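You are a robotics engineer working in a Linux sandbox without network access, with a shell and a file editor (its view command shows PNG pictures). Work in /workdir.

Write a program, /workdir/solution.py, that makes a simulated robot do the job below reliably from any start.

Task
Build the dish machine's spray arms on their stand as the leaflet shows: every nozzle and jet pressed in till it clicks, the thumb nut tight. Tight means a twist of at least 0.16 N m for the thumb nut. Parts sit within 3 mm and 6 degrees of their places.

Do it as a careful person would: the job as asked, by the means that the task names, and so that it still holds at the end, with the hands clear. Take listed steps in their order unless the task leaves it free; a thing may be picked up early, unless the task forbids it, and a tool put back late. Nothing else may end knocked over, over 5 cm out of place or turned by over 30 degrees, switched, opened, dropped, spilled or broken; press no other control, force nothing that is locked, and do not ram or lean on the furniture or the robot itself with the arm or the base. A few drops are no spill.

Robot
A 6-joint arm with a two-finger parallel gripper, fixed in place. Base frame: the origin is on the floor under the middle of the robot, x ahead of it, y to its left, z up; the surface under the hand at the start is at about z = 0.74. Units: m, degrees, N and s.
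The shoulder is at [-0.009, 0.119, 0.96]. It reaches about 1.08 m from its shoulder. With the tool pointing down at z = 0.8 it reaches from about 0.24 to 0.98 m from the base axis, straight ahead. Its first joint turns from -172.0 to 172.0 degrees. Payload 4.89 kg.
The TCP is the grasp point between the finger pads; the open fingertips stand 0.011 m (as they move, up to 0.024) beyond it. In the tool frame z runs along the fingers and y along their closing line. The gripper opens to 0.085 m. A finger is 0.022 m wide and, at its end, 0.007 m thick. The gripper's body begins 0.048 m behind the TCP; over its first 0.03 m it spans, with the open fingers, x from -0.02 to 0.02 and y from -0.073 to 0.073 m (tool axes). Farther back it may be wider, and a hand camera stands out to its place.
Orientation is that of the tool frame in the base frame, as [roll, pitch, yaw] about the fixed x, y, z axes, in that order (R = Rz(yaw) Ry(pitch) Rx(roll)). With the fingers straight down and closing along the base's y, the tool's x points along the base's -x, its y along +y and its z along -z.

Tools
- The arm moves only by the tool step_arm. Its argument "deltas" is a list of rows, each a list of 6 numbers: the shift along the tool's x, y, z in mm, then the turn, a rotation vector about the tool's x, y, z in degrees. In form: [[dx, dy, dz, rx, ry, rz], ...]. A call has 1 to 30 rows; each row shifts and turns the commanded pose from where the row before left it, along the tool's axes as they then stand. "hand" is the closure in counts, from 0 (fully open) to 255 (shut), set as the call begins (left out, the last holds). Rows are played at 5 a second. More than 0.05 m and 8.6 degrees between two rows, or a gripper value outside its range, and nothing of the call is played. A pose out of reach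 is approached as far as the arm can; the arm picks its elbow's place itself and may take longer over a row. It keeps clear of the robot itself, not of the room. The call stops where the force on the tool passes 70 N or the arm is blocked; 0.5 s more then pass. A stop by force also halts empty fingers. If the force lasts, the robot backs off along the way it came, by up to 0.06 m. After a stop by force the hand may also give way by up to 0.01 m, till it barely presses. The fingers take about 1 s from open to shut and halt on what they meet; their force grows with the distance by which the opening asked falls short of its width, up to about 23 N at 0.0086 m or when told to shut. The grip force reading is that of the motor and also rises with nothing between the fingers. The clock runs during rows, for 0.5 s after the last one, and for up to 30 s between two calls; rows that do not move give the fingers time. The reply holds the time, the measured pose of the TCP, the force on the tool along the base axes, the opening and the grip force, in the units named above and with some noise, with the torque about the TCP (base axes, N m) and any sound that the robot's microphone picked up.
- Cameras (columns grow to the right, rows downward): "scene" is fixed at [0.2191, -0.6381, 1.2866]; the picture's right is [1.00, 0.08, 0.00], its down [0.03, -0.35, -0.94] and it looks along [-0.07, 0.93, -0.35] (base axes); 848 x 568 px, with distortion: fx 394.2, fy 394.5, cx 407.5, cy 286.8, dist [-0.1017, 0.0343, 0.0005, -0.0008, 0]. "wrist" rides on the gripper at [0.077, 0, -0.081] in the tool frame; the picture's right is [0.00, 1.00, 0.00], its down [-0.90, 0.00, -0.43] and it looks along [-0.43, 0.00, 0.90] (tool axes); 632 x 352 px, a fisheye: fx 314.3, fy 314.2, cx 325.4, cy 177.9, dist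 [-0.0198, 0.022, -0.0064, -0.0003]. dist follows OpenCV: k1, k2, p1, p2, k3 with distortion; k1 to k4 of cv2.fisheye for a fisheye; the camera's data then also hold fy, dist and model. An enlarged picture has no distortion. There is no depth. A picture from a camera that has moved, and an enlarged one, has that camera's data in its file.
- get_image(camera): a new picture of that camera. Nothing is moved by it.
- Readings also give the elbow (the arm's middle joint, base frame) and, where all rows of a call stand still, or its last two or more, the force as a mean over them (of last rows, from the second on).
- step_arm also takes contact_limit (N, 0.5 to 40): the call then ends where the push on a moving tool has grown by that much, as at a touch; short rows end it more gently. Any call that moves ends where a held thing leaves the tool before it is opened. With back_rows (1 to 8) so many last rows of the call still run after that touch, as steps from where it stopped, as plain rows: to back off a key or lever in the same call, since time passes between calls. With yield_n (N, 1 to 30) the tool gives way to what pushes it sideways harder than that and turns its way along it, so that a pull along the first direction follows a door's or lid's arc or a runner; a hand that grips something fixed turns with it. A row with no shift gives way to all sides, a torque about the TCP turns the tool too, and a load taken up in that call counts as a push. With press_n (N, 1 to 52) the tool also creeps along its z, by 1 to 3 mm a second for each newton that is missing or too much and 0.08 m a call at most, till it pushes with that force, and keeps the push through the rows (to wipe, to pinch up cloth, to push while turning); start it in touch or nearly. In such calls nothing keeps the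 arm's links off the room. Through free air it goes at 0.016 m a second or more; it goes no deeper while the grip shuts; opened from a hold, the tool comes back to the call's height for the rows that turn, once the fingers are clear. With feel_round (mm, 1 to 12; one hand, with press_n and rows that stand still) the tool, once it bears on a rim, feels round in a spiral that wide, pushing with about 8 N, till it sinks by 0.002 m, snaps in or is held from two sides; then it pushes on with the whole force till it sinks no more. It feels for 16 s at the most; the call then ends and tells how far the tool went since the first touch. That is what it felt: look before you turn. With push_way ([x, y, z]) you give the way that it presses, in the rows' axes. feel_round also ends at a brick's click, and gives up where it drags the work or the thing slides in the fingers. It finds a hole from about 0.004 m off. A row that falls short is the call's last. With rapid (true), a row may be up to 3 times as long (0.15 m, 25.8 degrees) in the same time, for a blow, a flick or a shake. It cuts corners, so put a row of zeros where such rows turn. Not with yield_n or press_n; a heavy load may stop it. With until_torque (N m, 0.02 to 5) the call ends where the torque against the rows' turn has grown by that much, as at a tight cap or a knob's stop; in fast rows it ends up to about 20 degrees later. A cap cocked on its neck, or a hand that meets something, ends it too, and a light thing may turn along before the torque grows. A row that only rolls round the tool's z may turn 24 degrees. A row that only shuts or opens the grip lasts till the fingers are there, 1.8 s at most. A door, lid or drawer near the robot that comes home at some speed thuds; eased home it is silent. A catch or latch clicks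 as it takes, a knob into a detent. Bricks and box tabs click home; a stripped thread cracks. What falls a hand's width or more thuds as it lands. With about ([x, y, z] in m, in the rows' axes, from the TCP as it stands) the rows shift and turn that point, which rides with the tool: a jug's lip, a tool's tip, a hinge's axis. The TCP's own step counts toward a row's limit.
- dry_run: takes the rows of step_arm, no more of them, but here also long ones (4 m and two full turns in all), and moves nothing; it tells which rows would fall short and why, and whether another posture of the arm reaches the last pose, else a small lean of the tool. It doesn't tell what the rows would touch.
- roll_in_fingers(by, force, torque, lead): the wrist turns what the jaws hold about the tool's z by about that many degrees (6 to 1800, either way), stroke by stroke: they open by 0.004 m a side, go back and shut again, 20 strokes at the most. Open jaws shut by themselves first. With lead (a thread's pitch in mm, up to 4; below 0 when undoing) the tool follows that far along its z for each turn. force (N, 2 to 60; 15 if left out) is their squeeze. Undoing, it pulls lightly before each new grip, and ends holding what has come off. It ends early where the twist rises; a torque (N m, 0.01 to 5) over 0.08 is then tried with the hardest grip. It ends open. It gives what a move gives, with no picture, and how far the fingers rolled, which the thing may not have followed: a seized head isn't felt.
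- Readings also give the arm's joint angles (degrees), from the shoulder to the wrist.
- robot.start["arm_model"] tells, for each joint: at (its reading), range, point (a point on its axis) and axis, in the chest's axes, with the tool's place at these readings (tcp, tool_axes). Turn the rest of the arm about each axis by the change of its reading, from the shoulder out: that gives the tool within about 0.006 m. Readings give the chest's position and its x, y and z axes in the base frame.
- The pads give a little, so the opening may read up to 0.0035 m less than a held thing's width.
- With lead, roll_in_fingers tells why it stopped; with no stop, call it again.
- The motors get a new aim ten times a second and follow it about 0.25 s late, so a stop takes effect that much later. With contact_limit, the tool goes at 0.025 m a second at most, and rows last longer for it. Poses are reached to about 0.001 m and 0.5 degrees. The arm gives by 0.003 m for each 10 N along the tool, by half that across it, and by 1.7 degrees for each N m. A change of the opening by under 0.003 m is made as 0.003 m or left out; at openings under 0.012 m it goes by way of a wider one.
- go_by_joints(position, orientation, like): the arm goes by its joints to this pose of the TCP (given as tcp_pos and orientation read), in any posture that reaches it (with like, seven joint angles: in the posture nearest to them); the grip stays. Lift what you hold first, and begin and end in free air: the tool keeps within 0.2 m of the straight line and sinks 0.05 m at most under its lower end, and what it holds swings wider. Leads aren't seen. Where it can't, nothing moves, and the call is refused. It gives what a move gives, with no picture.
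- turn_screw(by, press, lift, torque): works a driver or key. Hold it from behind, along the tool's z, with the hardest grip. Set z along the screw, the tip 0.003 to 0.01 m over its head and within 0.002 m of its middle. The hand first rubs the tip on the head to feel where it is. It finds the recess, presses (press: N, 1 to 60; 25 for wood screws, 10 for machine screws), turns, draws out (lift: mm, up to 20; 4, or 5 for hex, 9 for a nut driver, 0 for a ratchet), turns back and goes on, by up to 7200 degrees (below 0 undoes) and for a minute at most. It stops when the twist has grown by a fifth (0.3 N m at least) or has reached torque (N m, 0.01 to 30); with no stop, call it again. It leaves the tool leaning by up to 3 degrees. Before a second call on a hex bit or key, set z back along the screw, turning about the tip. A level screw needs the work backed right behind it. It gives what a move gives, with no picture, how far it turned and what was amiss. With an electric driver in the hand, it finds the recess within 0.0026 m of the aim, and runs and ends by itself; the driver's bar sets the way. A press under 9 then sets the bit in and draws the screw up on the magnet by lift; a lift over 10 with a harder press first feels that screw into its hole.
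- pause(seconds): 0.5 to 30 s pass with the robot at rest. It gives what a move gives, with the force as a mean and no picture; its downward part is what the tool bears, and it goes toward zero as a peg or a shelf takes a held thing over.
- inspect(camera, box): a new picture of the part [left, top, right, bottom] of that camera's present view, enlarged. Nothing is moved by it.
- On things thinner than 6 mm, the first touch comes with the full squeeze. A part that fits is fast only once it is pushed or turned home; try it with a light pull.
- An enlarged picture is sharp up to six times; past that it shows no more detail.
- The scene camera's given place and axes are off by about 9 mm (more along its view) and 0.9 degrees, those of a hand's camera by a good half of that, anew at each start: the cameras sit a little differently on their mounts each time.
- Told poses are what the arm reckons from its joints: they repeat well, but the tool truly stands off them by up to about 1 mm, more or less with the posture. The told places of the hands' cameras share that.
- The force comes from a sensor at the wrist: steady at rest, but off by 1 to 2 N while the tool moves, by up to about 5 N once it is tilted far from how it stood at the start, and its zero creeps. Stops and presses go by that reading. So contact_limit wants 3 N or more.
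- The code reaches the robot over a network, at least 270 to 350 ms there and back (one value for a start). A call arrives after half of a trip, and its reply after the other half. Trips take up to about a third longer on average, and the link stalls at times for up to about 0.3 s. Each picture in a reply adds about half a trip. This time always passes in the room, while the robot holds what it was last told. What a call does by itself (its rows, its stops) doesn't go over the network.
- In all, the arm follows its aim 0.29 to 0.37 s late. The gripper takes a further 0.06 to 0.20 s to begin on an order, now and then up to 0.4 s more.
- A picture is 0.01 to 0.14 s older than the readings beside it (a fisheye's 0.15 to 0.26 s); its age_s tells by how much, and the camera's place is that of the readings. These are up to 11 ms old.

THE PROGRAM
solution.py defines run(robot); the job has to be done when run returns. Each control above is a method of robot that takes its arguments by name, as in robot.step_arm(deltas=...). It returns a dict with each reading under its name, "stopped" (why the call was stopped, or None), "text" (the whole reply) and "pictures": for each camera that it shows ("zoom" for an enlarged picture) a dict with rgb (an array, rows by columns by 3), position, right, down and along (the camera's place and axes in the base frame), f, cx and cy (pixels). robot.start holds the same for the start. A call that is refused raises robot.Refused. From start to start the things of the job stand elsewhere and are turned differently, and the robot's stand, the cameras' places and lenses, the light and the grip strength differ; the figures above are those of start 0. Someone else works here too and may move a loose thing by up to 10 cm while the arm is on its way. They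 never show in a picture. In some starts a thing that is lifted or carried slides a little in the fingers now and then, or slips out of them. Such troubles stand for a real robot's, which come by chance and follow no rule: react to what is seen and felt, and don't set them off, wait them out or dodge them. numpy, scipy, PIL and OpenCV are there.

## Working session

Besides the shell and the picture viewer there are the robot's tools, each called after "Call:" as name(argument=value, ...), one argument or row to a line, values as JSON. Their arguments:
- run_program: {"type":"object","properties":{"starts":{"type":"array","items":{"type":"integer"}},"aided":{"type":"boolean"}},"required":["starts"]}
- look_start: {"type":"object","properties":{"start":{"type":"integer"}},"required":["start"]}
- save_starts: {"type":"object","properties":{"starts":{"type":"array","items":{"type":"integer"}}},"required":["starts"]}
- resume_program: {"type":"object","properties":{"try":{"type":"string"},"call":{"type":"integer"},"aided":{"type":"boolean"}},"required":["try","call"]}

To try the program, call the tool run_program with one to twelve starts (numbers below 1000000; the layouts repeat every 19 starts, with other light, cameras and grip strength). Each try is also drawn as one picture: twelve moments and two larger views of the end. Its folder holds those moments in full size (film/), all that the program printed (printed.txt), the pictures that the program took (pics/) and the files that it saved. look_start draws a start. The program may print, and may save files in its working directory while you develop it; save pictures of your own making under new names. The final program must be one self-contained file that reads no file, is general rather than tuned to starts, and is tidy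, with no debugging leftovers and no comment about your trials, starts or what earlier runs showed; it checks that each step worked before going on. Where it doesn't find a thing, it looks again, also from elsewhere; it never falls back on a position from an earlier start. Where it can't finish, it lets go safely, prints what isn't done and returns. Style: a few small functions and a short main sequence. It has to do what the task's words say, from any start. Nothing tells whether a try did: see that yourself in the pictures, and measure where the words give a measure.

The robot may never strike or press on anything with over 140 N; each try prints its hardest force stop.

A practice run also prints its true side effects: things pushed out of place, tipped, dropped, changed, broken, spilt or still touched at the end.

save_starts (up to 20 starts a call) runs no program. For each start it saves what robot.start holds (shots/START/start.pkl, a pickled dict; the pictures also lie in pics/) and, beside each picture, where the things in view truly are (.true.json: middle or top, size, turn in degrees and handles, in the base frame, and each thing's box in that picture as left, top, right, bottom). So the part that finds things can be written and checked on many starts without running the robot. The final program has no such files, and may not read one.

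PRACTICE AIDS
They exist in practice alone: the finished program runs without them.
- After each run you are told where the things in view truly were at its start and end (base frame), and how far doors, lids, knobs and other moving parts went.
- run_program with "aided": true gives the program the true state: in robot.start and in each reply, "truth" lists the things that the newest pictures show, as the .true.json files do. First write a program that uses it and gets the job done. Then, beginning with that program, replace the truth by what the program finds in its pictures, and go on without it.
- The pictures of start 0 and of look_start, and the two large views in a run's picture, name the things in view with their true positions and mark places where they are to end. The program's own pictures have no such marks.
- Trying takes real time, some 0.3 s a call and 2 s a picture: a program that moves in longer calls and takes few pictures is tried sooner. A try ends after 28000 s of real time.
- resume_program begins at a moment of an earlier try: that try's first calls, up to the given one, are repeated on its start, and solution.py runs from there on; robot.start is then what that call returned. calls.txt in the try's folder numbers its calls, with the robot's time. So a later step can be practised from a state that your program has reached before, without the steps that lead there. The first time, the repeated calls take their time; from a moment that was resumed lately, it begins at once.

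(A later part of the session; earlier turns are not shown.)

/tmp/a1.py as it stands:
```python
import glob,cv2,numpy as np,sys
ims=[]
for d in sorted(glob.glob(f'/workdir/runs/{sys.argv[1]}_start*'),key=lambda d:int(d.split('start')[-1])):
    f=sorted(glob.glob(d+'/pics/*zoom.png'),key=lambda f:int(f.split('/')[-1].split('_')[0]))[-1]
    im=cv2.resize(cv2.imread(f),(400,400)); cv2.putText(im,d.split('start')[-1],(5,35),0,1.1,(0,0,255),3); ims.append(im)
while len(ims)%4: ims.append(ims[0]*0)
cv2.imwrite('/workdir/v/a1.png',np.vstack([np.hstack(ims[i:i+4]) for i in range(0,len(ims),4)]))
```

View /workdir/v/a1.png

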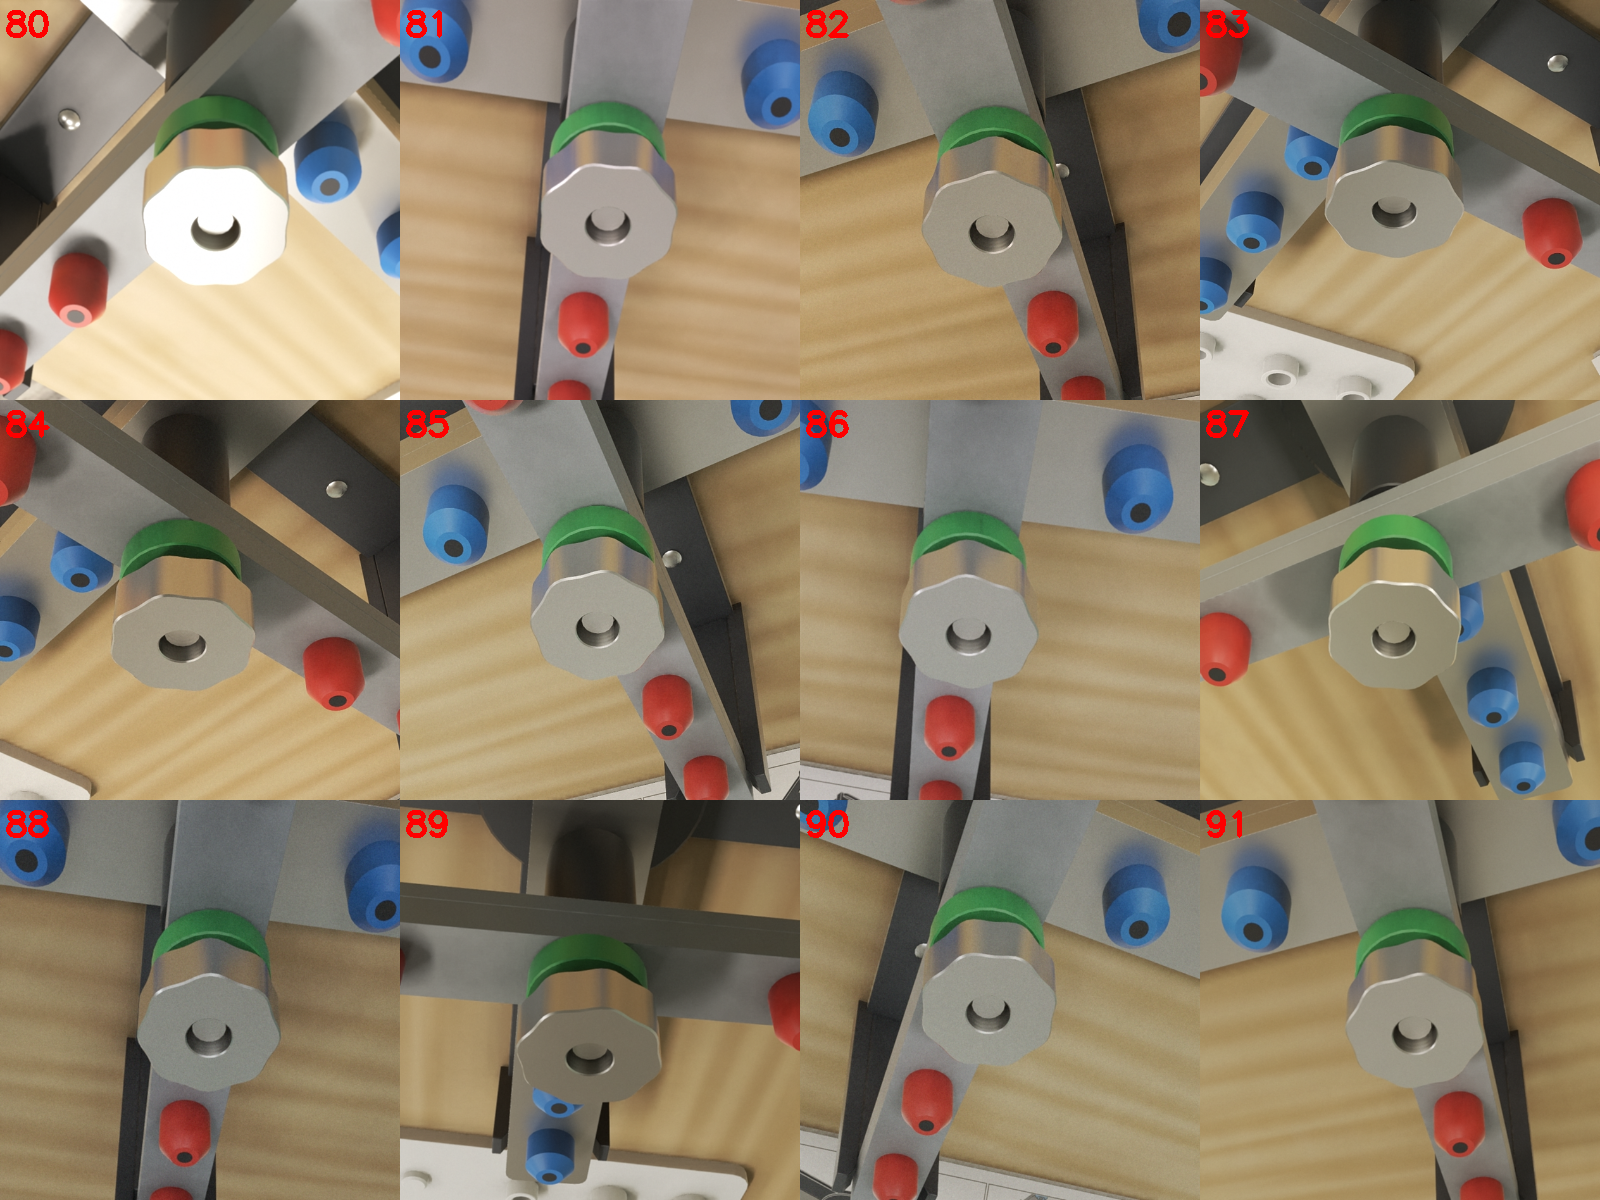

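View /workdir/runs/041_start87/film.png

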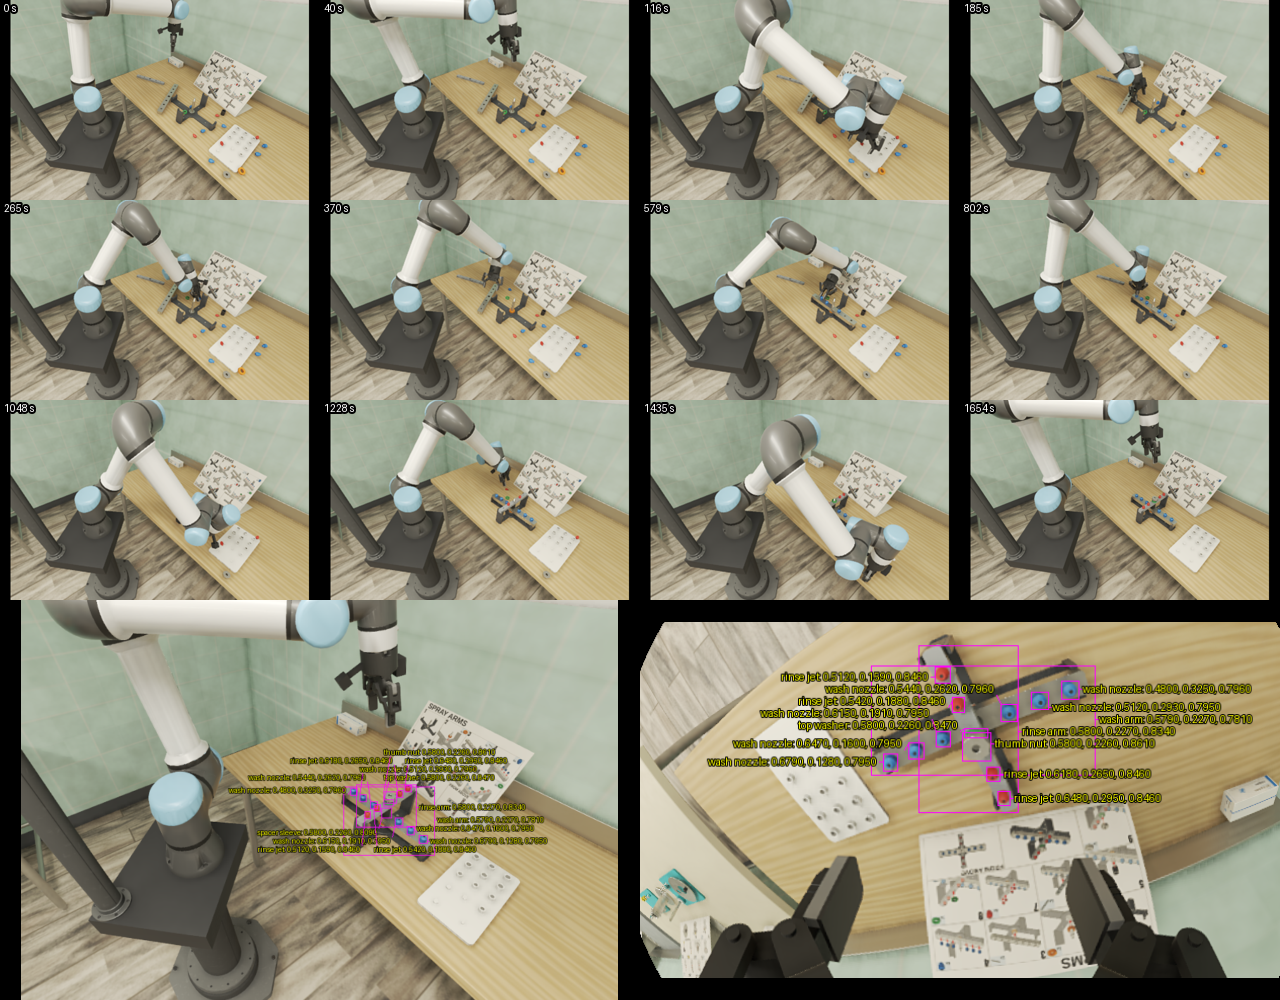

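Call:
run_program(
  starts=[92,93,94,95,96,97,98,99,100,101,102,103],
)

```text
start 92: the program ran to its end; ended at 1495 s after 512 calls; force stops 0; side effects: none; picture: runs/042_start92/film.png
truly, at the start (base frame, m): wash arm middle [0.273, 0.63, 0.751], turned 109.0 degrees; rinse arm middle [0.092, 0.609, 0.748], turned -55.0 degrees; thrust bearing middle [0.716, -0.05, 0.745], turned -98.0 degrees; spacer sleeve middle [0.439, 0.207, 0.757], turned 91.0 degrees; top washer middle [0.651, 0.262, 0.744], turned 22.0 degrees; wash nozzle middle [0.593, 0.364, 0.75], turned 93.0 degrees; wash nozzle middle [0.583, 0.212, 0.75], turned -149.0 degrees; wash nozzle middle [0.542, 0.2, 0.756], turned 49.0 degrees; wash nozzle middle [0.703, 0.236, 0.75], turned 160.0 degrees; wash nozzle middle [0.799, 0.038, 0.75], turned -43.0 degrees; wash nozzle middle [0.715, 0.284, 0.75], turned -114.0 degrees; rinse jet middle [0.482, 0.048, 0.748], turned 162.0 degrees; rinse jet middle [0.424, 0.041, 0.748], turned 88.0 degrees; rinse jet middle [0.666, -0.089, 0.748], turned 104.0 degrees; rinse jet middle [0.502, -0.063, 0.748], turned -61.0 degrees; thumb nut middle [0.476, -0.018, 0.749], turned -117.0 degrees
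truly, at the end (base frame, m): wash arm middle [0.438, 0.298, 0.781], turned 135.0 degrees; rinse arm middle [0.438, 0.298, 0.834], turned 45.0 degrees; spacer sleeve middle [0.438, 0.297, 0.809], turned 79.0 degrees; top washer middle [0.439, 0.297, 0.847], turned 27.0 degrees; wash nozzle middle [0.402, 0.333, 0.796], turned 89.0 degrees; wash nozzle middle [0.506, 0.231, 0.795], turned -77.0 degrees; wash nozzle middle [0.37, 0.364, 0.795], turned 150.0 degrees; wash nozzle middle [0.338, 0.396, 0.795], turned 11.0 degrees; wash nozzle middle [0.474, 0.262, 0.795], turned 0.0 degrees; wash nozzle middle [0.538, 0.199, 0.795], turned -105.0 degrees; rinse jet middle [0.506, 0.366, 0.846], turned -38.0 degrees; rinse jet middle [0.371, 0.23, 0.846], turned -30.0 degrees; rinse jet middle [0.4, 0.26, 0.846], turned -26.0 degrees; rinse jet middle [0.476, 0.336, 0.846], turned -36.0 degrees; thumb nut middle [0.438, 0.297, 0.861], turned 152.0 degrees
Setback: the wash arm is not where it was.
The spray arms are built.

start 93: the program ran to its end; ended at 1477 s after 485 calls; force stops 0; side effects: none; picture: runs/042_start93/film.png
truly, at the start (base frame, m): wash arm middle [0.398, 0.387, 0.751], turned 37.0 degrees; rinse arm middle [0.285, 0.456, 0.748], turned -153.0 degrees; thrust bearing middle [0.614, 0.095, 0.745], turned 168.0 degrees; spacer sleeve middle [1.029, -0.01, 0.757], turned -18.0 degrees; top washer middle [0.94, 0.025, 0.752], turned -126.0 degrees; wash nozzle middle [0.477, 0.23, 0.75], turned -25.0 degrees; wash nozzle middle [0.927, -0.063, 0.75], turned -60.0 degrees; wash nozzle middle [0.622, -0.006, 0.75], turned -44.0 degrees; wash nozzle middle [0.579, 0.329, 0.75], turned -61.0 degrees; wash nozzle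 middle [0.73, 0.064, 0.75], turned -138.0 degrees; wash nozzle middle [0.87, 0.204, 0.75], turned -75.0 degrees; rinse jet middle [0.684, 0.076, 0.748], turned -113.0 degrees; rinse jet middle [0.897, 0.124, 0.748], turned -137.0 degrees; rinse jet middle [0.757, 0.205, 0.748], turned 37.0 degrees; rinse jet middle [0.739, 0.13, 0.748], turned 143.0 degrees; thumb nut middle [0.578, 0.043, 0.749], turned -110.0 degrees
truly, at the end (base frame, m): wash arm middle [0.579, 0.226, 0.781], turned -45.0 degrees; rinse arm middle [0.58, 0.227, 0.834], turned -135.0 degrees; spacer sleeve middle [0.579, 0.226, 0.809], turned -14.0 degrees; top washer middle [0.58, 0.226, 0.847], turned -128.0 degrees; wash nozzle middle [0.678, 0.127, 0.795], turned 64.0 degrees; wash nozzle middle [0.544, 0.262, 0.795], turned 167.0 degrees; wash nozzle middle [0.512, 0.293, 0.795], turned 60.0 degrees; wash nozzle middle [0.614, 0.191, 0.795], turned 0.0 degrees; wash nozzle middle [0.48, 0.325, 0.795], turned 88.0 degrees; wash nozzle middle [0.646, 0.159, 0.795], turned -24.0 degrees; rinse jet middle [0.542, 0.189, 0.846], turned -72.0 degrees; rinse jet middle [0.648, 0.295, 0.846], turned -16.0 degrees; rinse jet middle [0.512, 0.159, 0.846], turned -29.0 degrees; rinse jet middle [0.618, 0.266, 0.846], turned -120.0 degrees; thumb nut middle [0.58, 0.226, 0.861], turned -104.0 degrees
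The spray arms are built.

start 94: the program ran to its end; ended at 1744 s after 620 calls; force stops 0; side effects: none; picture: runs/042_start94/film.png
truly, at the start (base frame, m): wash arm middle [0.49, 0.312, 0.751], turned -67.0 degrees; rinse arm middle [0.487, 0.677, 0.748], turned 25.0 degrees; thrust bearing middle [0.699, 0.063, 0.745], turned 142.0 degrees; spacer sleeve middle [0.827, 0.227, 0.757], turned -110.0 degrees; top washer middle [0.729, 0.291, 0.744], turned 172.0 degrees; wash nozzle middle [0.977, 0.037, 0.75], turned -102.0 degrees; wash nozzle middle [0.61, 0.07, 0.75], turned -63.0 degrees; wash nozzle middle [1.026, 0.141, 0.75], turned 22.0 degrees; wash nozzle middle [0.85, -0.044, 0.758], turned -76.0 degrees; wash nozzle middle [0.921, -0.068, 0.75], turned 137.0 degrees; wash nozzle middle [0.808, -0.102, 0.75], turned -43.0 degrees; rinse jet middle [0.767, 0.114, 0.748], turned 15.0 degrees; rinse jet middle [0.763, -0.047, 0.748], turned -125.0 degrees; rinse jet middle [1.022, 0.05, 0.748], turned 111.0 degrees; rinse jet middle [0.662, 0.114, 0.748], turned 168.0 degrees; thumb nut middle [0.719, 0.141, 0.749], turned 32.0 degrees
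truly, at the end (base frame, m): wash arm middle [0.651, 0.297, 0.781], turned -45.0 degrees; rinse arm middle [0.651, 0.297, 0.834], turned 45.0 degrees; spacer sleeve middle [0.651, 0.297, 0.809], turned -104.0 degrees; top washer middle [0.651, 0.297, 0.847], turned 167.0 degrees; wash nozzle middle [0.552, 0.396, 0.795], turned -104.0 degrees; wash nozzle middle [0.686, 0.262, 0.795], turned 3.0 degrees; wash nozzle middle [0.75, 0.198, 0.795], turned -150.0 degrees; wash nozzle middle [0.584, 0.364, 0.796], turned 163.0 degrees; wash nozzle middle [0.718, 0.23, 0.796], turned -51.0 degrees; wash nozzle middle [0.616, 0.332, 0.795], turned 90.0 degrees; rinse jet middle [0.689, 0.335, 0.846], turned 180.0 degrees; rinse jet middle [0.583, 0.229, 0.846], turned -87.0 degrees; rinse jet middle [0.719, 0.364, 0.846], turned 34.0 degrees; rinse jet middle [0.613, 0.259, 0.846], turned 148.0 degrees; thumb nut middle [0.65, 0.297, 0.861], turned 30.0 degrees
Setback: the arm was stopped in row 20: the held thing left the tool; the commanded pose is now the measured one.
Setback: the rinse jet cannot be put down the way it is held.
Setback: the arm was stopped in row 7: the held thing left the tool; the commanded pose is now the measured one.
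The spray arms are built.

start 95: the program ran to its end; ended at 1499 s after 518 calls; force stops 0; side effects: none; picture: runs/042_start95/film.png
truly, at the start (base frame, m): wash arm middle [0.582, 0.525, 0.751], turned -16.0 degrees; rinse arm middle [0.269, 0.591, 0.748], turned -135.0 degrees; thrust bearing middle [0.547, 0.293, 0.748], turned 2.0 degrees; spacer sleeve middle [0.813, 0.435, 0.757], turned 3.0 degrees; top washer middle [0.587, 0.135, 0.744], turned -27.0 degrees; wash nozzle middle [0.742, 0.285, 0.75], turned 115.0 degrees; wash nozzle middle [0.788, -0.046, 0.75], turned 56.0 degrees; wash nozzle middle [0.83, 0.009, 0.75], turned 51.0 degrees; wash nozzle middle [0.903, 0.276, 0.75], turned -95.0 degrees; wash nozzle middle [0.64, 0.152, 0.75], turned -23.0 degrees; wash nozzle middle [0.756, 0.245, 0.75], turned -70.0 degrees; rinse jet middle [0.723, 0.03, 0.756], turned 62.0 degrees; rinse jet middle [0.704, 0.355, 0.748], turned -150.0 degrees; rinse jet middle [0.849, 0.082, 0.756], turned 56.0 degrees; rinse jet middle [0.812, 0.133, 0.756], turned -140.0 degrees; thumb nut middle [0.919, 0.017, 0.749], turned -94.0 degrees
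truly, at the end (base frame, m): wash arm middle [0.58, 0.368, 0.781], turned -45.0 degrees; rinse arm middle [0.579, 0.367, 0.834], turned -135.0 degrees; spacer sleeve middle [0.58, 0.368, 0.809], turned 9.0 degrees; top washer middle [0.58, 0.368, 0.847], turned -77.0 degrees; wash nozzle middle [0.647, 0.301, 0.795], turned -33.0 degrees; wash nozzle middle [0.615, 0.333, 0.795], turned 2.0 degrees; wash nozzle middle [0.545, 0.404, 0.795], turned 94.0 degrees; wash nozzle middle [0.679, 0.27, 0.795], turned -124.0 degrees; wash nozzle middle [0.513, 0.435, 0.796], turned 93.0 degrees; wash nozzle middle [0.481, 0.467, 0.795], turned 91.0 degrees; rinse jet middle [0.541, 0.329, 0.846], turned -15.0 degrees; rinse jet middle [0.512, 0.299, 0.846], turned 120.0 degrees; rinse jet middle [0.618, 0.406, 0.846], turned -13.0 degrees; rinse jet middle [0.647, 0.435, 0.846], turned -59.0 degrees; thumb nut middle [0.58, 0.368, 0.861], turned -90.0 degrees
The spray arms are built.

start 96: the program ran to its end; ended at 1754 s after 605 calls; force stops 0; side effects: none; picture: runs/042_start96/film.png
truly, at the start (base frame, m): wash arm middle [0.481, 0.458, 0.751], turned 158.0 degrees; rinse arm middle [0.294, 0.664, 0.748], turned -138.0 degrees; thrust bearing middle [0.717, 0.273, 0.745], turned -102.0 degrees; spacer sleeve middle [0.972, 0.05, 0.757], turned -133.0 degrees; top washer middle [0.59, 0.191, 0.744], turned -7.0 degrees; wash nozzle middle [0.784, -0.011, 0.758], turned 39.0 degrees; wash nozzle middle [1.004, 0.084, 0.75], turned -74.0 degrees; wash nozzle middle [0.603, 0.274, 0.758], turned -165.0 degrees; wash nozzle middle [0.644, 0.107, 0.75], turned 75.0 degrees; wash nozzle middle [0.627, -0.042, 0.75], turned -174.0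 degrees; wash nozzle middle [0.79, -0.121, 0.75], turned 69.0 degrees; rinse jet middle [0.704, -0.068, 0.748], turned 173.0 degrees; rinse jet middle [0.745, -0.095, 0.748], turned 154.0 degrees; rinse jet middle [0.653, 0.149, 0.748], turned 161.0 degrees; rinse jet middle [0.717, 0.132, 0.748], turned 70.0 degrees; thumb nut middle [0.569, 0.074, 0.749], turned -7.0 degrees
truly, at the end (base frame, m): wash arm middle [0.579, 0.297, 0.781], turned 135.0 degrees; rinse arm middle [0.579, 0.297, 0.834], turned -135.0 degrees; thrust bearing middle [0.58, 0.296, 0.765], turned -28.0 degrees; spacer sleeve middle [0.58, 0.297, 0.809], turned -121.0 degrees; top washer middle [0.58, 0.296, 0.847], turned -7.0 degrees; wash nozzle middle [0.512, 0.364, 0.795], turned 102.0 degrees; wash nozzle middle [0.679, 0.199, 0.795], turned -25.0 degrees; wash nozzle middle [0.544, 0.333, 0.795], turned 108.0 degrees; wash nozzle middle [0.615, 0.262, 0.795], turned 1.0 degrees; wash nozzle middle [0.48, 0.396, 0.795], turned -121.0 degrees; wash nozzle middle [0.647, 0.23, 0.795], turned 0.0 degrees; rinse jet middle [0.512, 0.229, 0.846], turned -74.0 degrees; rinse jet middle [0.647, 0.365, 0.846], turned -102.0 degrees; rinse jet middle [0.541, 0.259, 0.846], turned 128.0 degrees; rinse jet middle [0.617, 0.336, 0.846], turned -16.0 degrees; thumb nut middle [0.58, 0.297, 0.861], turned -11.0 degrees
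Setback: the arm was stopped in row 8: the held thing left the tool; the commanded pose is now the measured one.
The spray arms are built.

start 97: the program ran to its end; ended at 1593 s after 576 calls; force stops 0; side effects: none; picture: runs/042_start97/film.png
truly, at the start (base frame, m): wash arm middle [0.445, 0.454, 0.751], turned -21.0 degrees; rinse arm middle [0.222, 0.583, 0.748], turned 70.0 degrees; thrust bearing middle [0.548, 0.039, 0.745], turned 5.0 degrees; spacer sleeve middle [0.838, -0.109, 0.753], turned -138.0 degrees; top washer middle [0.467, 0.081, 0.744], turned -61.0 degrees; wash nozzle middle [0.978, 0.06, 0.75], turned 156.0 degrees; wash nozzle middle [0.646, -0.19, 0.75], turned -157.0 degrees; wash nozzle middle [0.637, 0.072, 0.75], turned 59.0 degrees; wash nozzle middle [0.953, -0.001, 0.75], turned 153.0 degrees; wash nozzle middle [0.54, -0.087, 0.75], turned 11.0 degrees; wash nozzle middle [0.72, -0.079, 0.75], turned -88.0 degrees; rinse jet middle [0.679, 0.308, 0.748], turned 39.0 degrees; rinse jet middle [0.903, -0.028, 0.748], turned -32.0 degrees; rinse jet middle [0.585, 0.132, 0.754], turned -124.0 degrees; rinse jet middle [0.526, -0.048, 0.748], turned 109.0 degrees; thumb nut middle [0.683, -0.002, 0.757], turned 128.0 degrees
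truly, at the end (base frame, m): wash arm middle [0.509, 0.226, 0.781], turned -45.0 degrees; rinse arm middle [0.509, 0.227, 0.834], turned 45.0 degrees; spacer sleeve middle [0.509, 0.226, 0.809], turned -58.0 degrees; top washer middle [0.509, 0.227, 0.847], turned -66.0 degrees; wash nozzle middle [0.608, 0.126, 0.795], turned 56.0 degrees; wash nozzle middle [0.474, 0.261, 0.796], turned 164.0 degrees; wash nozzle middle [0.545, 0.19, 0.795], turned -4.0 degrees; wash nozzle middle [0.411, 0.325, 0.795], turned 4.0 degrees; wash nozzle middle [0.442, 0.293, 0.795], turned 62.0 degrees; wash nozzle middle [0.576, 0.158, 0.795], turned -17.0 degrees; rinse jet middle [0.441, 0.159, 0.846], turned -17.0 degrees; rinse jet middle [0.577, 0.295, 0.846], turned 90.0 degrees; rinse jet middle [0.47, 0.189, 0.846], turned -134.0 degrees; rinse jet middle [0.547, 0.265, 0.846], turned 85.0 degrees; thumb nut middle [0.509, 0.226, 0.861], turned 124.0 degrees
The spray arms are built.

start 98: the program ran to its end; ended at 1564 s after 560 calls; force stops 0; side effects: none; picture: runs/042_start98/film.png
truly, at the start (base frame, m): wash arm middle [0.173, 0.616, 0.751], turned 61.0 degrees; rinse arm middle [0.253, 0.418, 0.748], turned -117.0 degrees; thrust bearing middle [0.367, 0.158, 0.745], turned 7.0 degrees; spacer sleeve middle [0.493, 0.0, 0.753], turned -51.0 degrees; top washer middle [0.539, 0.287, 0.744], turned 0.0 degrees; wash nozzle middle [0.804, 0.153, 0.75], turned -1.0 degrees; wash nozzle middle [0.651, 0.259, 0.75], turned 169.0 degrees; wash nozzle middle [0.453, -0.003, 0.75], turned 155.0 degrees; wash nozzle middle [0.76, 0.095, 0.758], turned -161.0 degrees; wash nozzle middle [0.467, 0.057, 0.75], turned 179.0 degrees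; wash nozzle middle [0.769, 0.219, 0.75], turned -87.0 degrees; rinse jet middle [0.701, -0.045, 0.748], turned 38.0 degrees; rinse jet middle [0.804, 0.045, 0.748], turned 170.0 degrees; rinse jet middle [0.556, 0.047, 0.756], turned -122.0 degrees; rinse jet middle [0.492, 0.1, 0.748], turned -64.0 degrees; thumb nut middle [0.573, -0.081, 0.749], turned 114.0 degrees
truly, at the end (base frame, m): wash arm middle [0.438, 0.297, 0.781], turned 135.0 degrees; rinse arm middle [0.439, 0.297, 0.834], turned -135.0 degrees; thrust bearing middle [0.439, 0.297, 0.765], turned 9.0 degrees; spacer sleeve middle [0.439, 0.296, 0.809], turned -135.0 degrees; top washer middle [0.438, 0.297, 0.847], turned -6.0 degrees; wash nozzle middle [0.371, 0.364, 0.795], turned 49.0 degrees; wash nozzle middle [0.402, 0.332, 0.795], turned 178.0 degrees; wash nozzle middle [0.505, 0.23, 0.795], turned 35.0 degrees; wash nozzle middle [0.537, 0.198, 0.795], turned -75.0 degrees; wash nozzle middle [0.339, 0.396, 0.795], turned 12.0 degrees; wash nozzle middle [0.473, 0.262, 0.796], turned 1.0 degrees; rinse jet middle [0.4, 0.259, 0.846], turned -24.0 degrees; rinse jet middle [0.507, 0.365, 0.846], turned 81.0 degrees; rinse jet middle [0.37, 0.23, 0.846], turned -14.0 degrees; rinse jet middle [0.477, 0.335, 0.846], turned -48.0 degrees; thumb nut middle [0.438, 0.297, 0.861], turned 121.0 degrees
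Setback: the wash arm is not where it was.
The spray arms are built.

start 99: the program ran to its end; ended at 1495 s after 521 calls; force stops 0; side effects: none; picture: runs/042_start99/film.png
truly, at the start (base frame, m): wash arm middle [0.332, 0.485, 0.751], turned 45.0 degrees; rinse arm middle [0.204, 0.607, 0.748], turned 92.0 degrees; thrust bearing middle [0.407, 0.209, 0.752], turned 74.0 degrees; spacer sleeve middle [0.668, 0.277, 0.757], turned -87.0 degrees; top washer middle [0.562, -0.085, 0.744], turned -67.0 degrees; wash nozzle middle [0.627, -0.031, 0.758], turned -14.0 degrees; wash nozzle middle [0.559, 0.285, 0.75], turned 167.0 degrees; wash nozzle middle [0.753, 0.217, 0.753], turned 57.0 degrees; wash nozzle middle [0.41, 0.057, 0.75], turned 1.0 degrees; wash nozzle middle [0.819, 0.191, 0.75], turned 24.0 degrees; wash nozzle middle [0.664, -0.006, 0.758], turned -85.0 degrees; rinse jet middle [0.484, 0.349, 0.748], turned 172.0 degrees; rinse jet middle [0.675, 0.205, 0.748], turned -95.0 degrees; rinse jet middle [0.842, 0.113, 0.748], turned -115.0 degrees; rinse jet middle [0.494, -0.014, 0.748], turned -179.0 degrees; thumb nut middle [0.736, -0.1, 0.749], turned -130.0 degrees
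truly, at the end (base frame, m): wash arm middle [0.474, 0.261, 0.781], turned 135.0 degrees; rinse arm middle [0.474, 0.263, 0.834], turned 45.0 degrees; spacer sleeve middle [0.473, 0.262, 0.809], turned -86.0 degrees; top washer middle [0.474, 0.261, 0.847], turned -98.0 degrees; wash nozzle middle [0.509, 0.225, 0.795], turned -17.0 degrees; wash nozzle middle [0.541, 0.194, 0.795], turned -74.0 degrees; wash nozzle middle [0.375, 0.36, 0.795], turned -73.0 degrees; wash nozzle middle [0.573, 0.162, 0.795], turned 0.0 degrees; wash nozzle middle [0.438, 0.296, 0.795], turned 92.0 degrees; wash nozzle middle [0.407, 0.328, 0.795], turned 46.0 degrees; rinse jet middle [0.436, 0.224, 0.846], turned -74.0 degrees; rinse jet middle [0.512, 0.301, 0.846], turned -53.0 degrees; rinse jet middle [0.406, 0.195, 0.846], turned -74.0 degrees; rinse jet middle [0.542, 0.331, 0.846], turned -53.0 degrees; thumb nut middle [0.474, 0.262, 0.861], turned 169.0 degrees
The spray arms are built.

start 100: the program ran to its end; ended at 1911 s after 684 calls; force stops 0; side effects: none; picture: runs/042_start100/film.png
truly, at the start (base frame, m): wash arm middle [0.482, 0.457, 0.751], turned 46.0 degrees; rinse arm middle [0.307, 0.493, 0.748], turned -101.0 degrees; thrust bearing middle [0.87, -0.108, 0.745], turned 145.0 degrees; spacer sleeve middle [0.768, 0.3, 0.757], turned 154.0 degrees; top washer middle [1.017, 0.026, 0.744], turned -27.0 degrees; wash nozzle middle [0.607, 0.23, 0.758], turned 150.0 degrees; wash nozzle middle [0.68, 0.151, 0.75], turned 134.0 degrees; wash nozzle middle [0.704, 0.221, 0.75], turned 153.0 degrees; wash nozzle middle [0.624, 0.289, 0.758], turned -44.0 degrees; wash nozzle middle [0.786, 0.146, 0.75], turned 142.0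 degrees; wash nozzle middle [0.718, -0.068, 0.75], turned -146.0 degrees; rinse jet middle [0.692, 0.098, 0.748], turned 67.0 degrees; rinse jet middle [0.714, 0.065, 0.748], turned 135.0 degrees; rinse jet middle [0.783, -0.08, 0.756], turned -45.0 degrees; rinse jet middle [0.75, -0.11, 0.748], turned -103.0 degrees; thumb nut middle [0.848, 0.237, 0.749], turned 134.0 degrees
truly, at the end (base frame, m): wash arm middle [0.614, 0.262, 0.781], turned 135.0 degrees; rinse arm middle [0.615, 0.262, 0.834], turned -135.0 degrees; thrust bearing middle [0.615, 0.261, 0.765], turned -177.0 degrees; spacer sleeve middle [0.614, 0.262, 0.809], turned 166.0 degrees; top washer middle [0.615, 0.263, 0.847], turned -77.0 degrees; wash nozzle middle [0.515, 0.361, 0.796], turned 57.0 degrees; wash nozzle middle [0.579, 0.297, 0.795], turned 119.0 degrees; wash nozzle middle [0.682, 0.195, 0.795], turned -45.0 degrees; wash nozzle middle [0.547, 0.329, 0.795], turned 75.0 degrees; wash nozzle middle [0.65, 0.227, 0.795], turned -14.0 degrees; wash nozzle middle [0.714, 0.163, 0.795], turned -3.0 degrees; rinse jet middle [0.653, 0.301, 0.846], turned -48.0 degrees; rinse jet middle [0.577, 0.224, 0.846], turned 155.0 degrees; rinse jet middle [0.547, 0.194, 0.846], turned -74.0 degrees; rinse jet middle [0.683, 0.33, 0.846], turned -33.0 degrees; thumb nut middle [0.615, 0.262, 0.861], turned 138.0 degrees
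Setback: the arm was stopped in row 7: the held thing left the tool; the commanded pose is now the measured one.
Setback: the arm was stopped in row 7: the held thing left the tool; the commanded pose is now the measured one.
The spray arms are built.

start 101: the program ran to its end; ended at 1622 s after 564 calls; force stops 0; side effects: none; picture: runs/042_start101/film.png
truly, at the start (base frame, m): wash arm middle [0.562, 0.218, 0.751], turned -63.0 degrees; rinse arm middle [0.583, -0.015, 0.748], turned -178.0 degrees; thrust bearing middle [0.742, -0.25, 0.745], turned 7.0 degrees; spacer sleeve middle [0.536, -0.389, 0.757], turned -150.0 degrees; top washer middle [0.595, -0.321, 0.75], turned -86.0 degrees; wash nozzle middle [0.607, -0.149, 0.75], turned -96.0 degrees; wash nozzle middle [0.532, -0.514, 0.758], turned 68.0 degrees; wash nozzle middle [0.506, -0.621, 0.75], turned -123.0 degrees; wash nozzle middle [0.662, -0.24, 0.75], turned -3.0 degrees; wash nozzle middle [0.703, -0.639, 0.75], turned 20.0 degrees; wash nozzle middle [0.503, -0.237, 0.75], turned -44.0 degrees; rinse jet middle [0.598, -0.545, 0.756], turned 63.0 degrees; rinse jet middle [0.461, -0.236, 0.748], turned 113.0 degrees; rinse jet middle [0.773, -0.454, 0.748], turned -58.0 degrees; rinse jet middle [0.385, -0.592, 0.748], turned 68.0 degrees; thumb nut middle [0.646, -0.654, 0.749], turned -90.0 degrees
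truly, at the end (base frame, m): wash arm middle [0.569, -0.2, 0.781], turned -90.0 degrees; rinse arm middle [0.57, -0.199, 0.834], turned -180.0 degrees; spacer sleeve middle [0.57, -0.2, 0.809], turned -158.0 degrees; top washer middle [0.569, -0.2, 0.847], turned -75.0 degrees; wash nozzle middle [0.57, -0.15, 0.795], turned 133.0 degrees; wash nozzle middle [0.57, -0.06, 0.795], turned 3.0 degrees; wash nozzle middle [0.569, -0.295, 0.795], turned -107.0 degrees; wash nozzle middle [0.569, -0.34, 0.795], turned -79.0 degrees; wash nozzle middle [0.57, -0.105, 0.796], turned 28.0 degrees; wash nozzle middle [0.569, -0.25, 0.795], turned 86.0 degrees; rinse jet middle [0.666, -0.199, 0.846], turned -59.0 degrees; rinse jet middle [0.624, -0.199, 0.846], turned -67.0 degrees; rinse jet middle [0.474, -0.2, 0.846], turned -74.0 degrees; rinse jet middle [0.516, -0.2, 0.846], turned -81.0 degrees; thumb nut middle [0.57, -0.2, 0.861], turned -90.0 degrees
Setback: the wash nozzle is not where it was.
The spray arms are built.

start 102: the program ran to its end; ended at 1584 s after 532 calls; force stops 0; side effects: none; picture: runs/042_start102/film.png
truly, at the start (base frame, m): wash arm middle [0.322, 0.208, 0.751], turned 124.0 degrees; rinse arm middle [0.283, 0.516, 0.748], turned 100.0 degrees; thrust bearing middle [0.454, 0.035, 0.745], turned 115.0 degrees; spacer sleeve middle [0.658, 0.207, 0.757], turned -19.0 degrees; top washer middle [0.712, 0.123, 0.744], turned 108.0 degrees; wash nozzle middle [0.83, 0.001, 0.758], turned -80.0 degrees; wash nozzle middle [0.774, 0.226, 0.75], turned -180.0 degrees; wash nozzle middle [0.62, 0.131, 0.756], turned 124.0 degrees; wash nozzle middle [0.679, 0.03, 0.75], turned -128.0 degrees; wash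 nozzle middle [0.568, -0.094, 0.75], turned 140.0 degrees; wash nozzle middle [0.566, 0.004, 0.75], turned -140.0 degrees; rinse jet middle [0.735, 0.212, 0.748], turned 1.0 degrees; rinse jet middle [0.864, 0.113, 0.749], turned 11.0 degrees; rinse jet middle [0.585, 0.064, 0.748], turned 57.0 degrees; rinse jet middle [0.833, -0.138, 0.748], turned -71.0 degrees; thumb nut middle [0.739, -0.232, 0.749], turned 108.0 degrees
truly, at the end (base frame, m): wash arm middle [0.544, 0.19, 0.781], turned 135.0 degrees; rinse arm middle [0.544, 0.191, 0.834], turned -135.0 degrees; thrust bearing middle [0.544, 0.191, 0.765], turned 112.0 degrees; spacer sleeve middle [0.544, 0.191, 0.809], turned -18.0 degrees; top washer middle [0.545, 0.191, 0.847], turned 92.0 degrees; wash nozzle middle [0.446, 0.289, 0.795], turned 31.0 degrees; wash nozzle middle [0.643, 0.091, 0.795], turned -18.0 degrees; wash nozzle middle [0.509, 0.226, 0.795], turned 101.0 degrees; wash nozzle middle [0.477, 0.258, 0.795], turned -154.0 degrees; wash nozzle middle [0.611, 0.123, 0.795], turned 9.0 degrees; wash nozzle middle [0.58, 0.155, 0.795], turned -1.0 degrees; rinse jet middle [0.476, 0.123, 0.846], turned -45.0 degrees; rinse jet middle [0.611, 0.259, 0.846], turned 57.0 degrees; rinse jet middle [0.506, 0.153, 0.846], turned -25.0 degrees; rinse jet middle [0.582, 0.229, 0.846], turned -56.0 degrees; thumb nut middle [0.544, 0.191, 0.861], turned 91.0 degrees
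The spray arms are built.

start 103: the program ran to its end; ended at 1469 s after 500 calls; force stops 0; side effects: none; picture: runs/042_start103/film.png
truly, at the start (base frame, m): wash arm middle [0.434, 0.435, 0.751], turned -178.0 degrees; rinse arm middle [0.286, 0.656, 0.748], turned 83.0 degrees; thrust bearing middle [0.593, 0.029, 0.745], turned 136.0 degrees; spacer sleeve middle [0.528, 0.059, 0.757], turned -167.0 degrees; top washer middle [0.691, 0.397, 0.744], turned -96.0 degrees; wash nozzle middle [0.724, -0.131, 0.75], turned 73.0 degrees; wash nozzle middle [0.717, 0.341, 0.75], turned -26.0 degrees; wash nozzle middle [0.801, -0.103, 0.75], turned 157.0 degrees; wash nozzle middle [0.465, 0.141, 0.75], turned 1.0 degrees; wash nozzle middle [0.749, 0.159, 0.75], turned -175.0 degrees; wash nozzle middle [0.641, -0.107, 0.75], turned 95.0 degrees; rinse jet middle [0.518, 0.141, 0.748], turned 31.0 degrees; rinse jet middle [0.55, 0.125, 0.748], turned -150.0 degrees; rinse jet middle [0.588, -0.039, 0.748], turned 13.0 degrees; rinse jet middle [0.639, 0.104, 0.748], turned 0.0 degrees; thumb nut middle [0.811, 0.237, 0.749], turned 169.0 degrees
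truly, at the end (base frame, m): wash arm middle [0.544, 0.261, 0.781], turned 135.0 degrees; rinse arm middle [0.545, 0.263, 0.834], turned 45.0 degrees; thrust bearing middle [0.544, 0.262, 0.765], turned 116.0 degrees; spacer sleeve middle [0.545, 0.262, 0.809], turned -171.0 degrees; top washer middle [0.545, 0.261, 0.847], turned -76.0 degrees; wash nozzle middle [0.58, 0.226, 0.795], turned -1.0 degrees; wash nozzle middle [0.611, 0.194, 0.795], turned 29.0 degrees; wash nozzle middle [0.509, 0.297, 0.795], turned -143.0 degrees; wash nozzle middle [0.445, 0.36, 0.795], turned -2.0 degrees; wash nozzle middle [0.643, 0.162, 0.795], turned 74.0 degrees; wash nozzle middle [0.477, 0.328, 0.795], turned 90.0 degrees; rinse jet middle [0.506, 0.224, 0.846], turned -45.0 degrees; rinse jet middle [0.612, 0.331, 0.846], turned -48.0 degrees; rinse jet middle [0.477, 0.195, 0.846], turned -31.0 degrees; rinse jet middle [0.583, 0.301, 0.846], turned -86.0 degrees; thumb nut middle [0.544, 0.262, 0.861], turned 165.0 degrees
Setback: the rinse jet is not where it was.
Setback: the rinse jet is no longer there.
The spray arms are built.
```

```bash
cd /workdir && cmp solution.py dev/good_041.py && cmp solution.py runs/042_start103/solution.py && echo "same file"
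grep -n "open(\|pickle\|truth\|imwrite" solution.py
cat runs/04[12]_start*/printed.txt | sed 's/in row [0-9]*//' | sort | uniq -c | sort -rn
echo "tries with a lost part:"; grep -l "left the tool\|not in the fingers" runs/04[12]_start*/printed.txt | wc -l
cat > /tmp/a3.py <<'E'
import glob,cv2,numpy as np
ims=[]
for d in sorted(glob.glob('/workdir/runs/04[12]_start*'),key=lambda d:int(d.split('start')[-1])):
    best=None
    for f in sorted(glob.glob(d+'/pics/*zoom.png'),key=lambda f:int(f.split('/')[-1].split('_')[0]))[:110]:
        im=cv2.imread(f); h=cv2.cvtColor(im,cv2.COLOR_BGR2HSV)[216:416,216:416].astype(int)
        o=((h[...,0]>5)&(h[...,0]<19)&(h[...,1]>150)&(h[...,2]>90)).mean()
        if o>0.18: best=im
    im=cv2.resize(best,(260,260)) if best is not None else np.zeros((260,260,3),np.uint8)
    cv2.putText(im,d.split('start')[-1],(5,28),0,0.9,(0,0,255),2); ims.append(im)
cv2.imwrite('/workdir/v/a3.png',np.vstack([np.hstack(ims[i:i+6]) for i in range(0,24,6)]))
E
python3 /tmp/a3.py; python3 /tmp/a1.py 042
```

```text
same file
1988:def bring_into_the_open(worker, thing):
2044:            bring_into_the_open(worker, examine(worker, min(waiting, key=lambda thing: thing.tries)))
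2069:        bring_into_the_open(worker, thing)
     24 The spray arms are built.
      7 Setback: the arm was stopped : the held thing left the tool; the commanded pose is now the measured one.
      2 Setback: the wash nozzle is not where it was.
      2 Setback: the wash arm is not where it was.
      2 Setback: the thrust bearing is not in the fingers.
      2 Setback: the rinse jet is not where it was.
      1 Setback: the wash nozzle is not in the fingers.
      1 Setback: the wash nozzle is no longer there.
      1 Setback: the wash arm is not in the fingers.
      1 Setback: the wash arm is not held by its sides.
      1 Setback: the rinse jet is not in the fingers.
      1 Setback: the rinse jet is no longer there.
      1 Setback: the rinse jet cannot be put down the way it is held.
      1 Setback: the fingers met something over the rinse jet.
tries with a lost part:
10
```

View /workdir/v/a3.png

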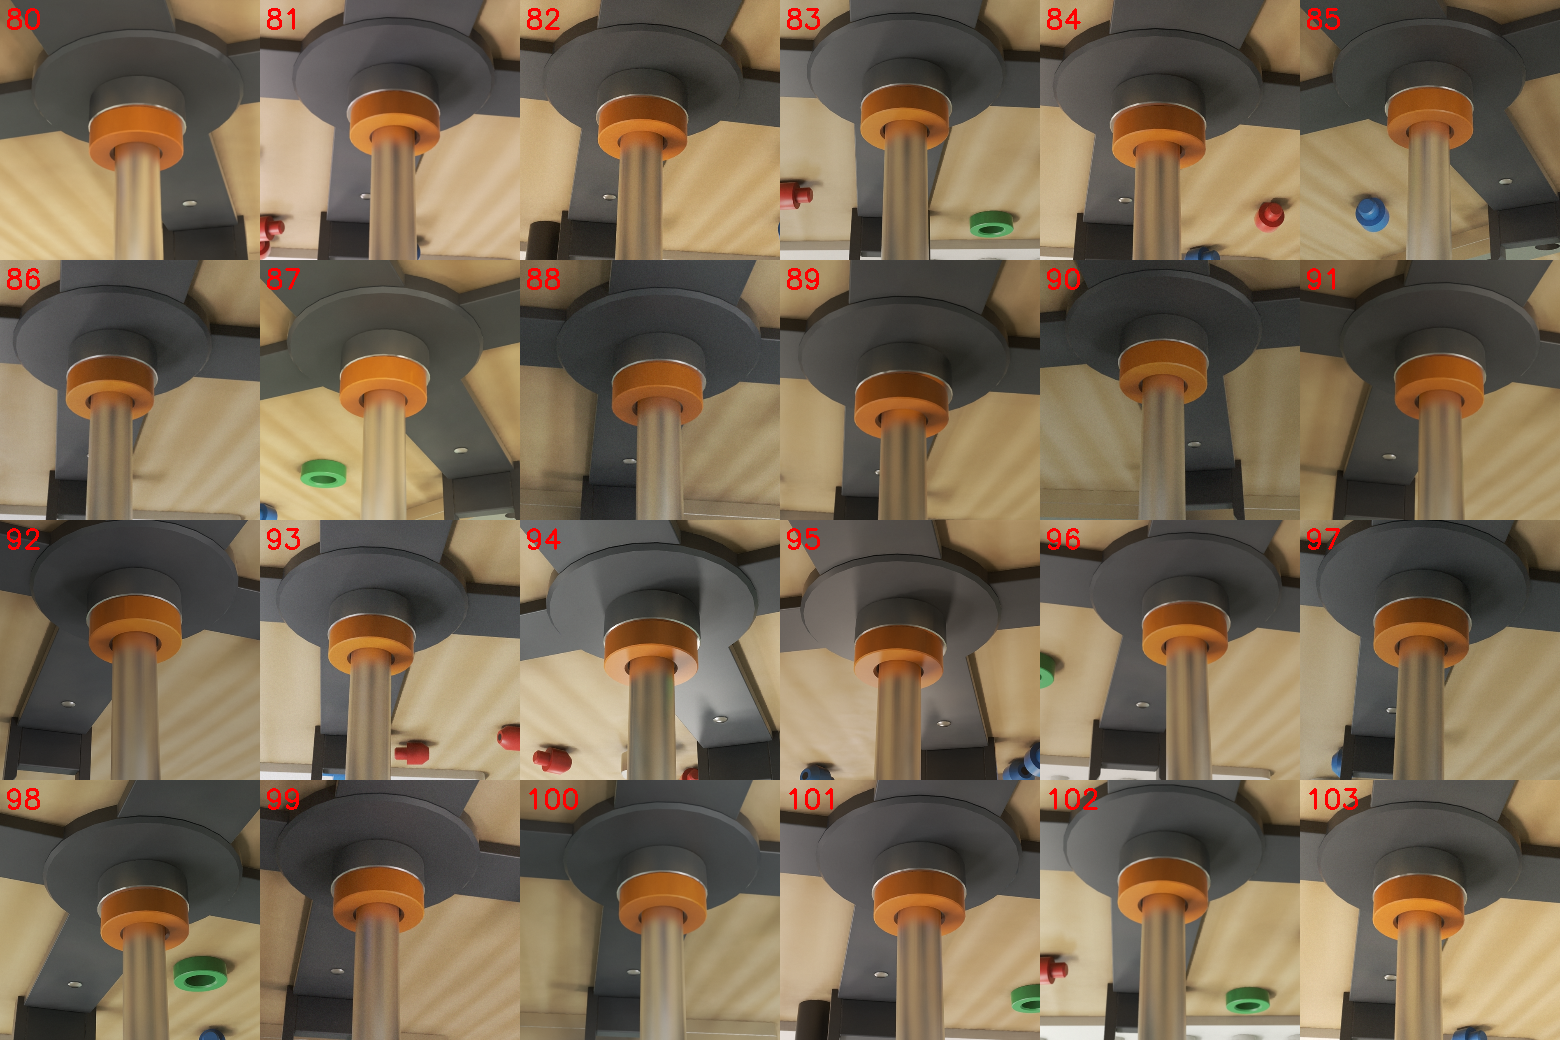

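View /workdir/v/a1.png

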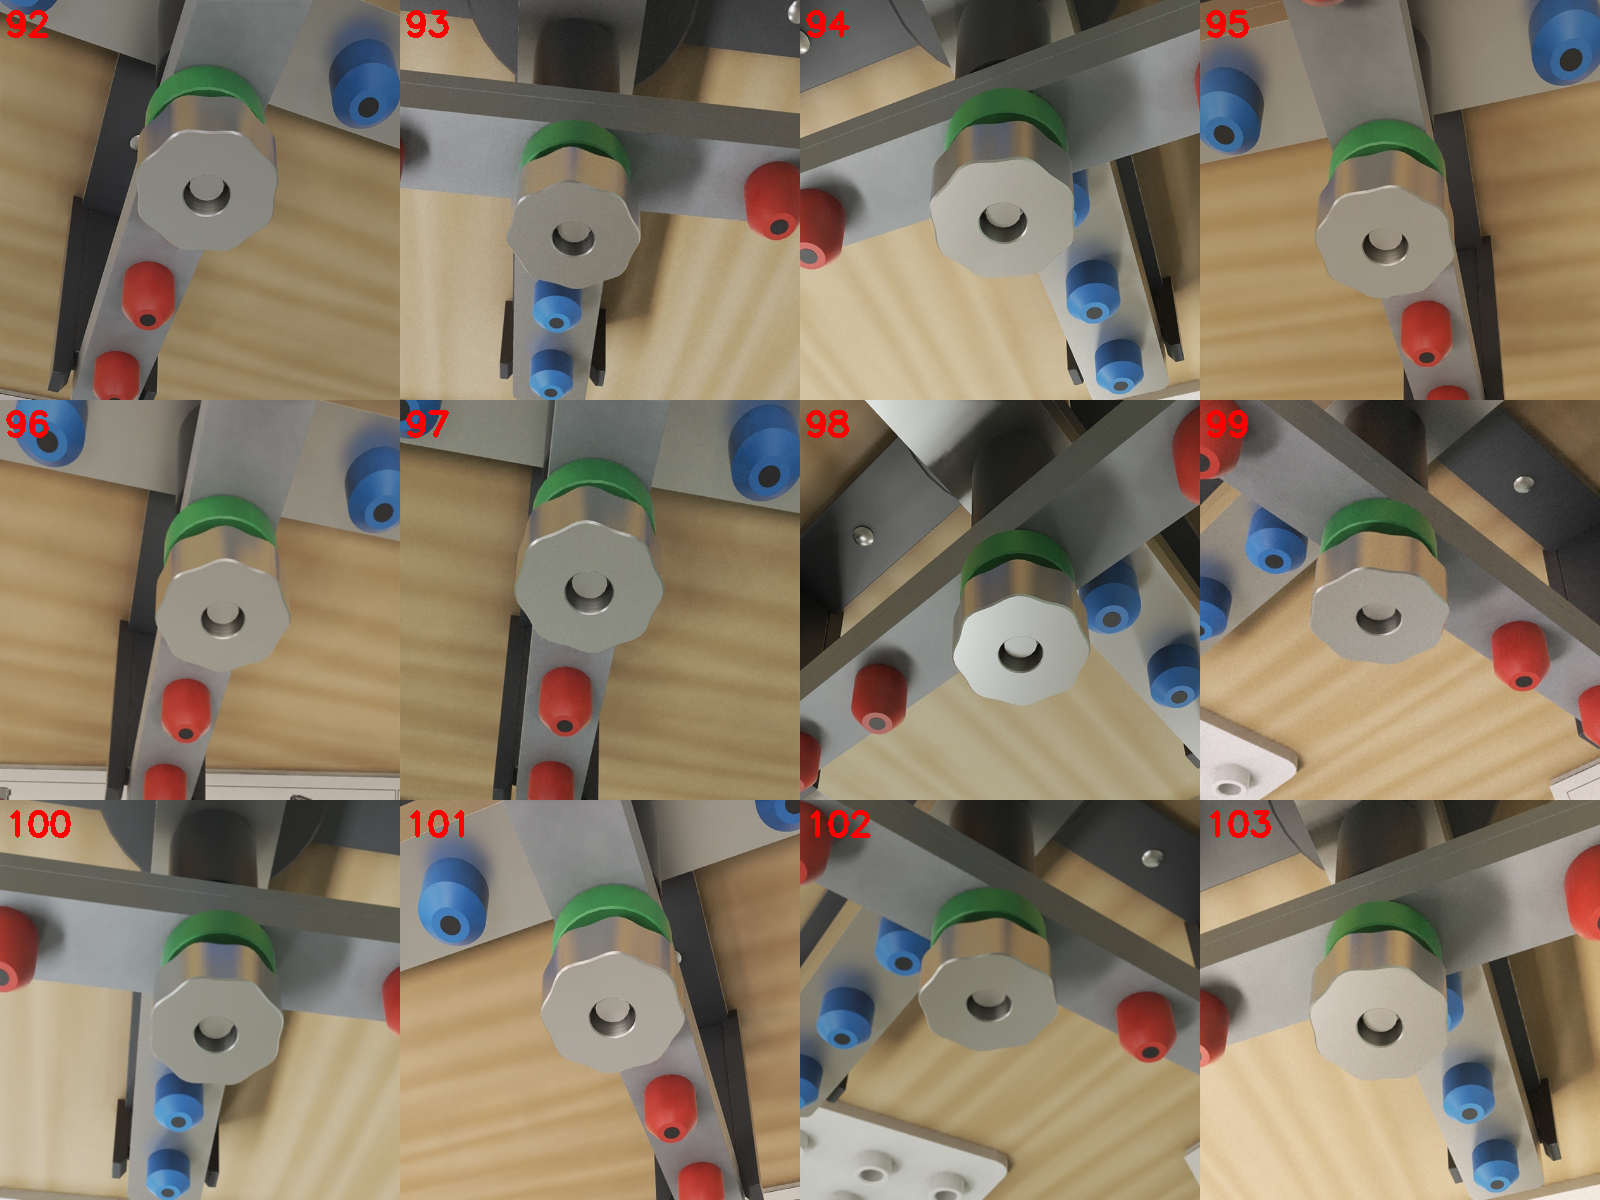

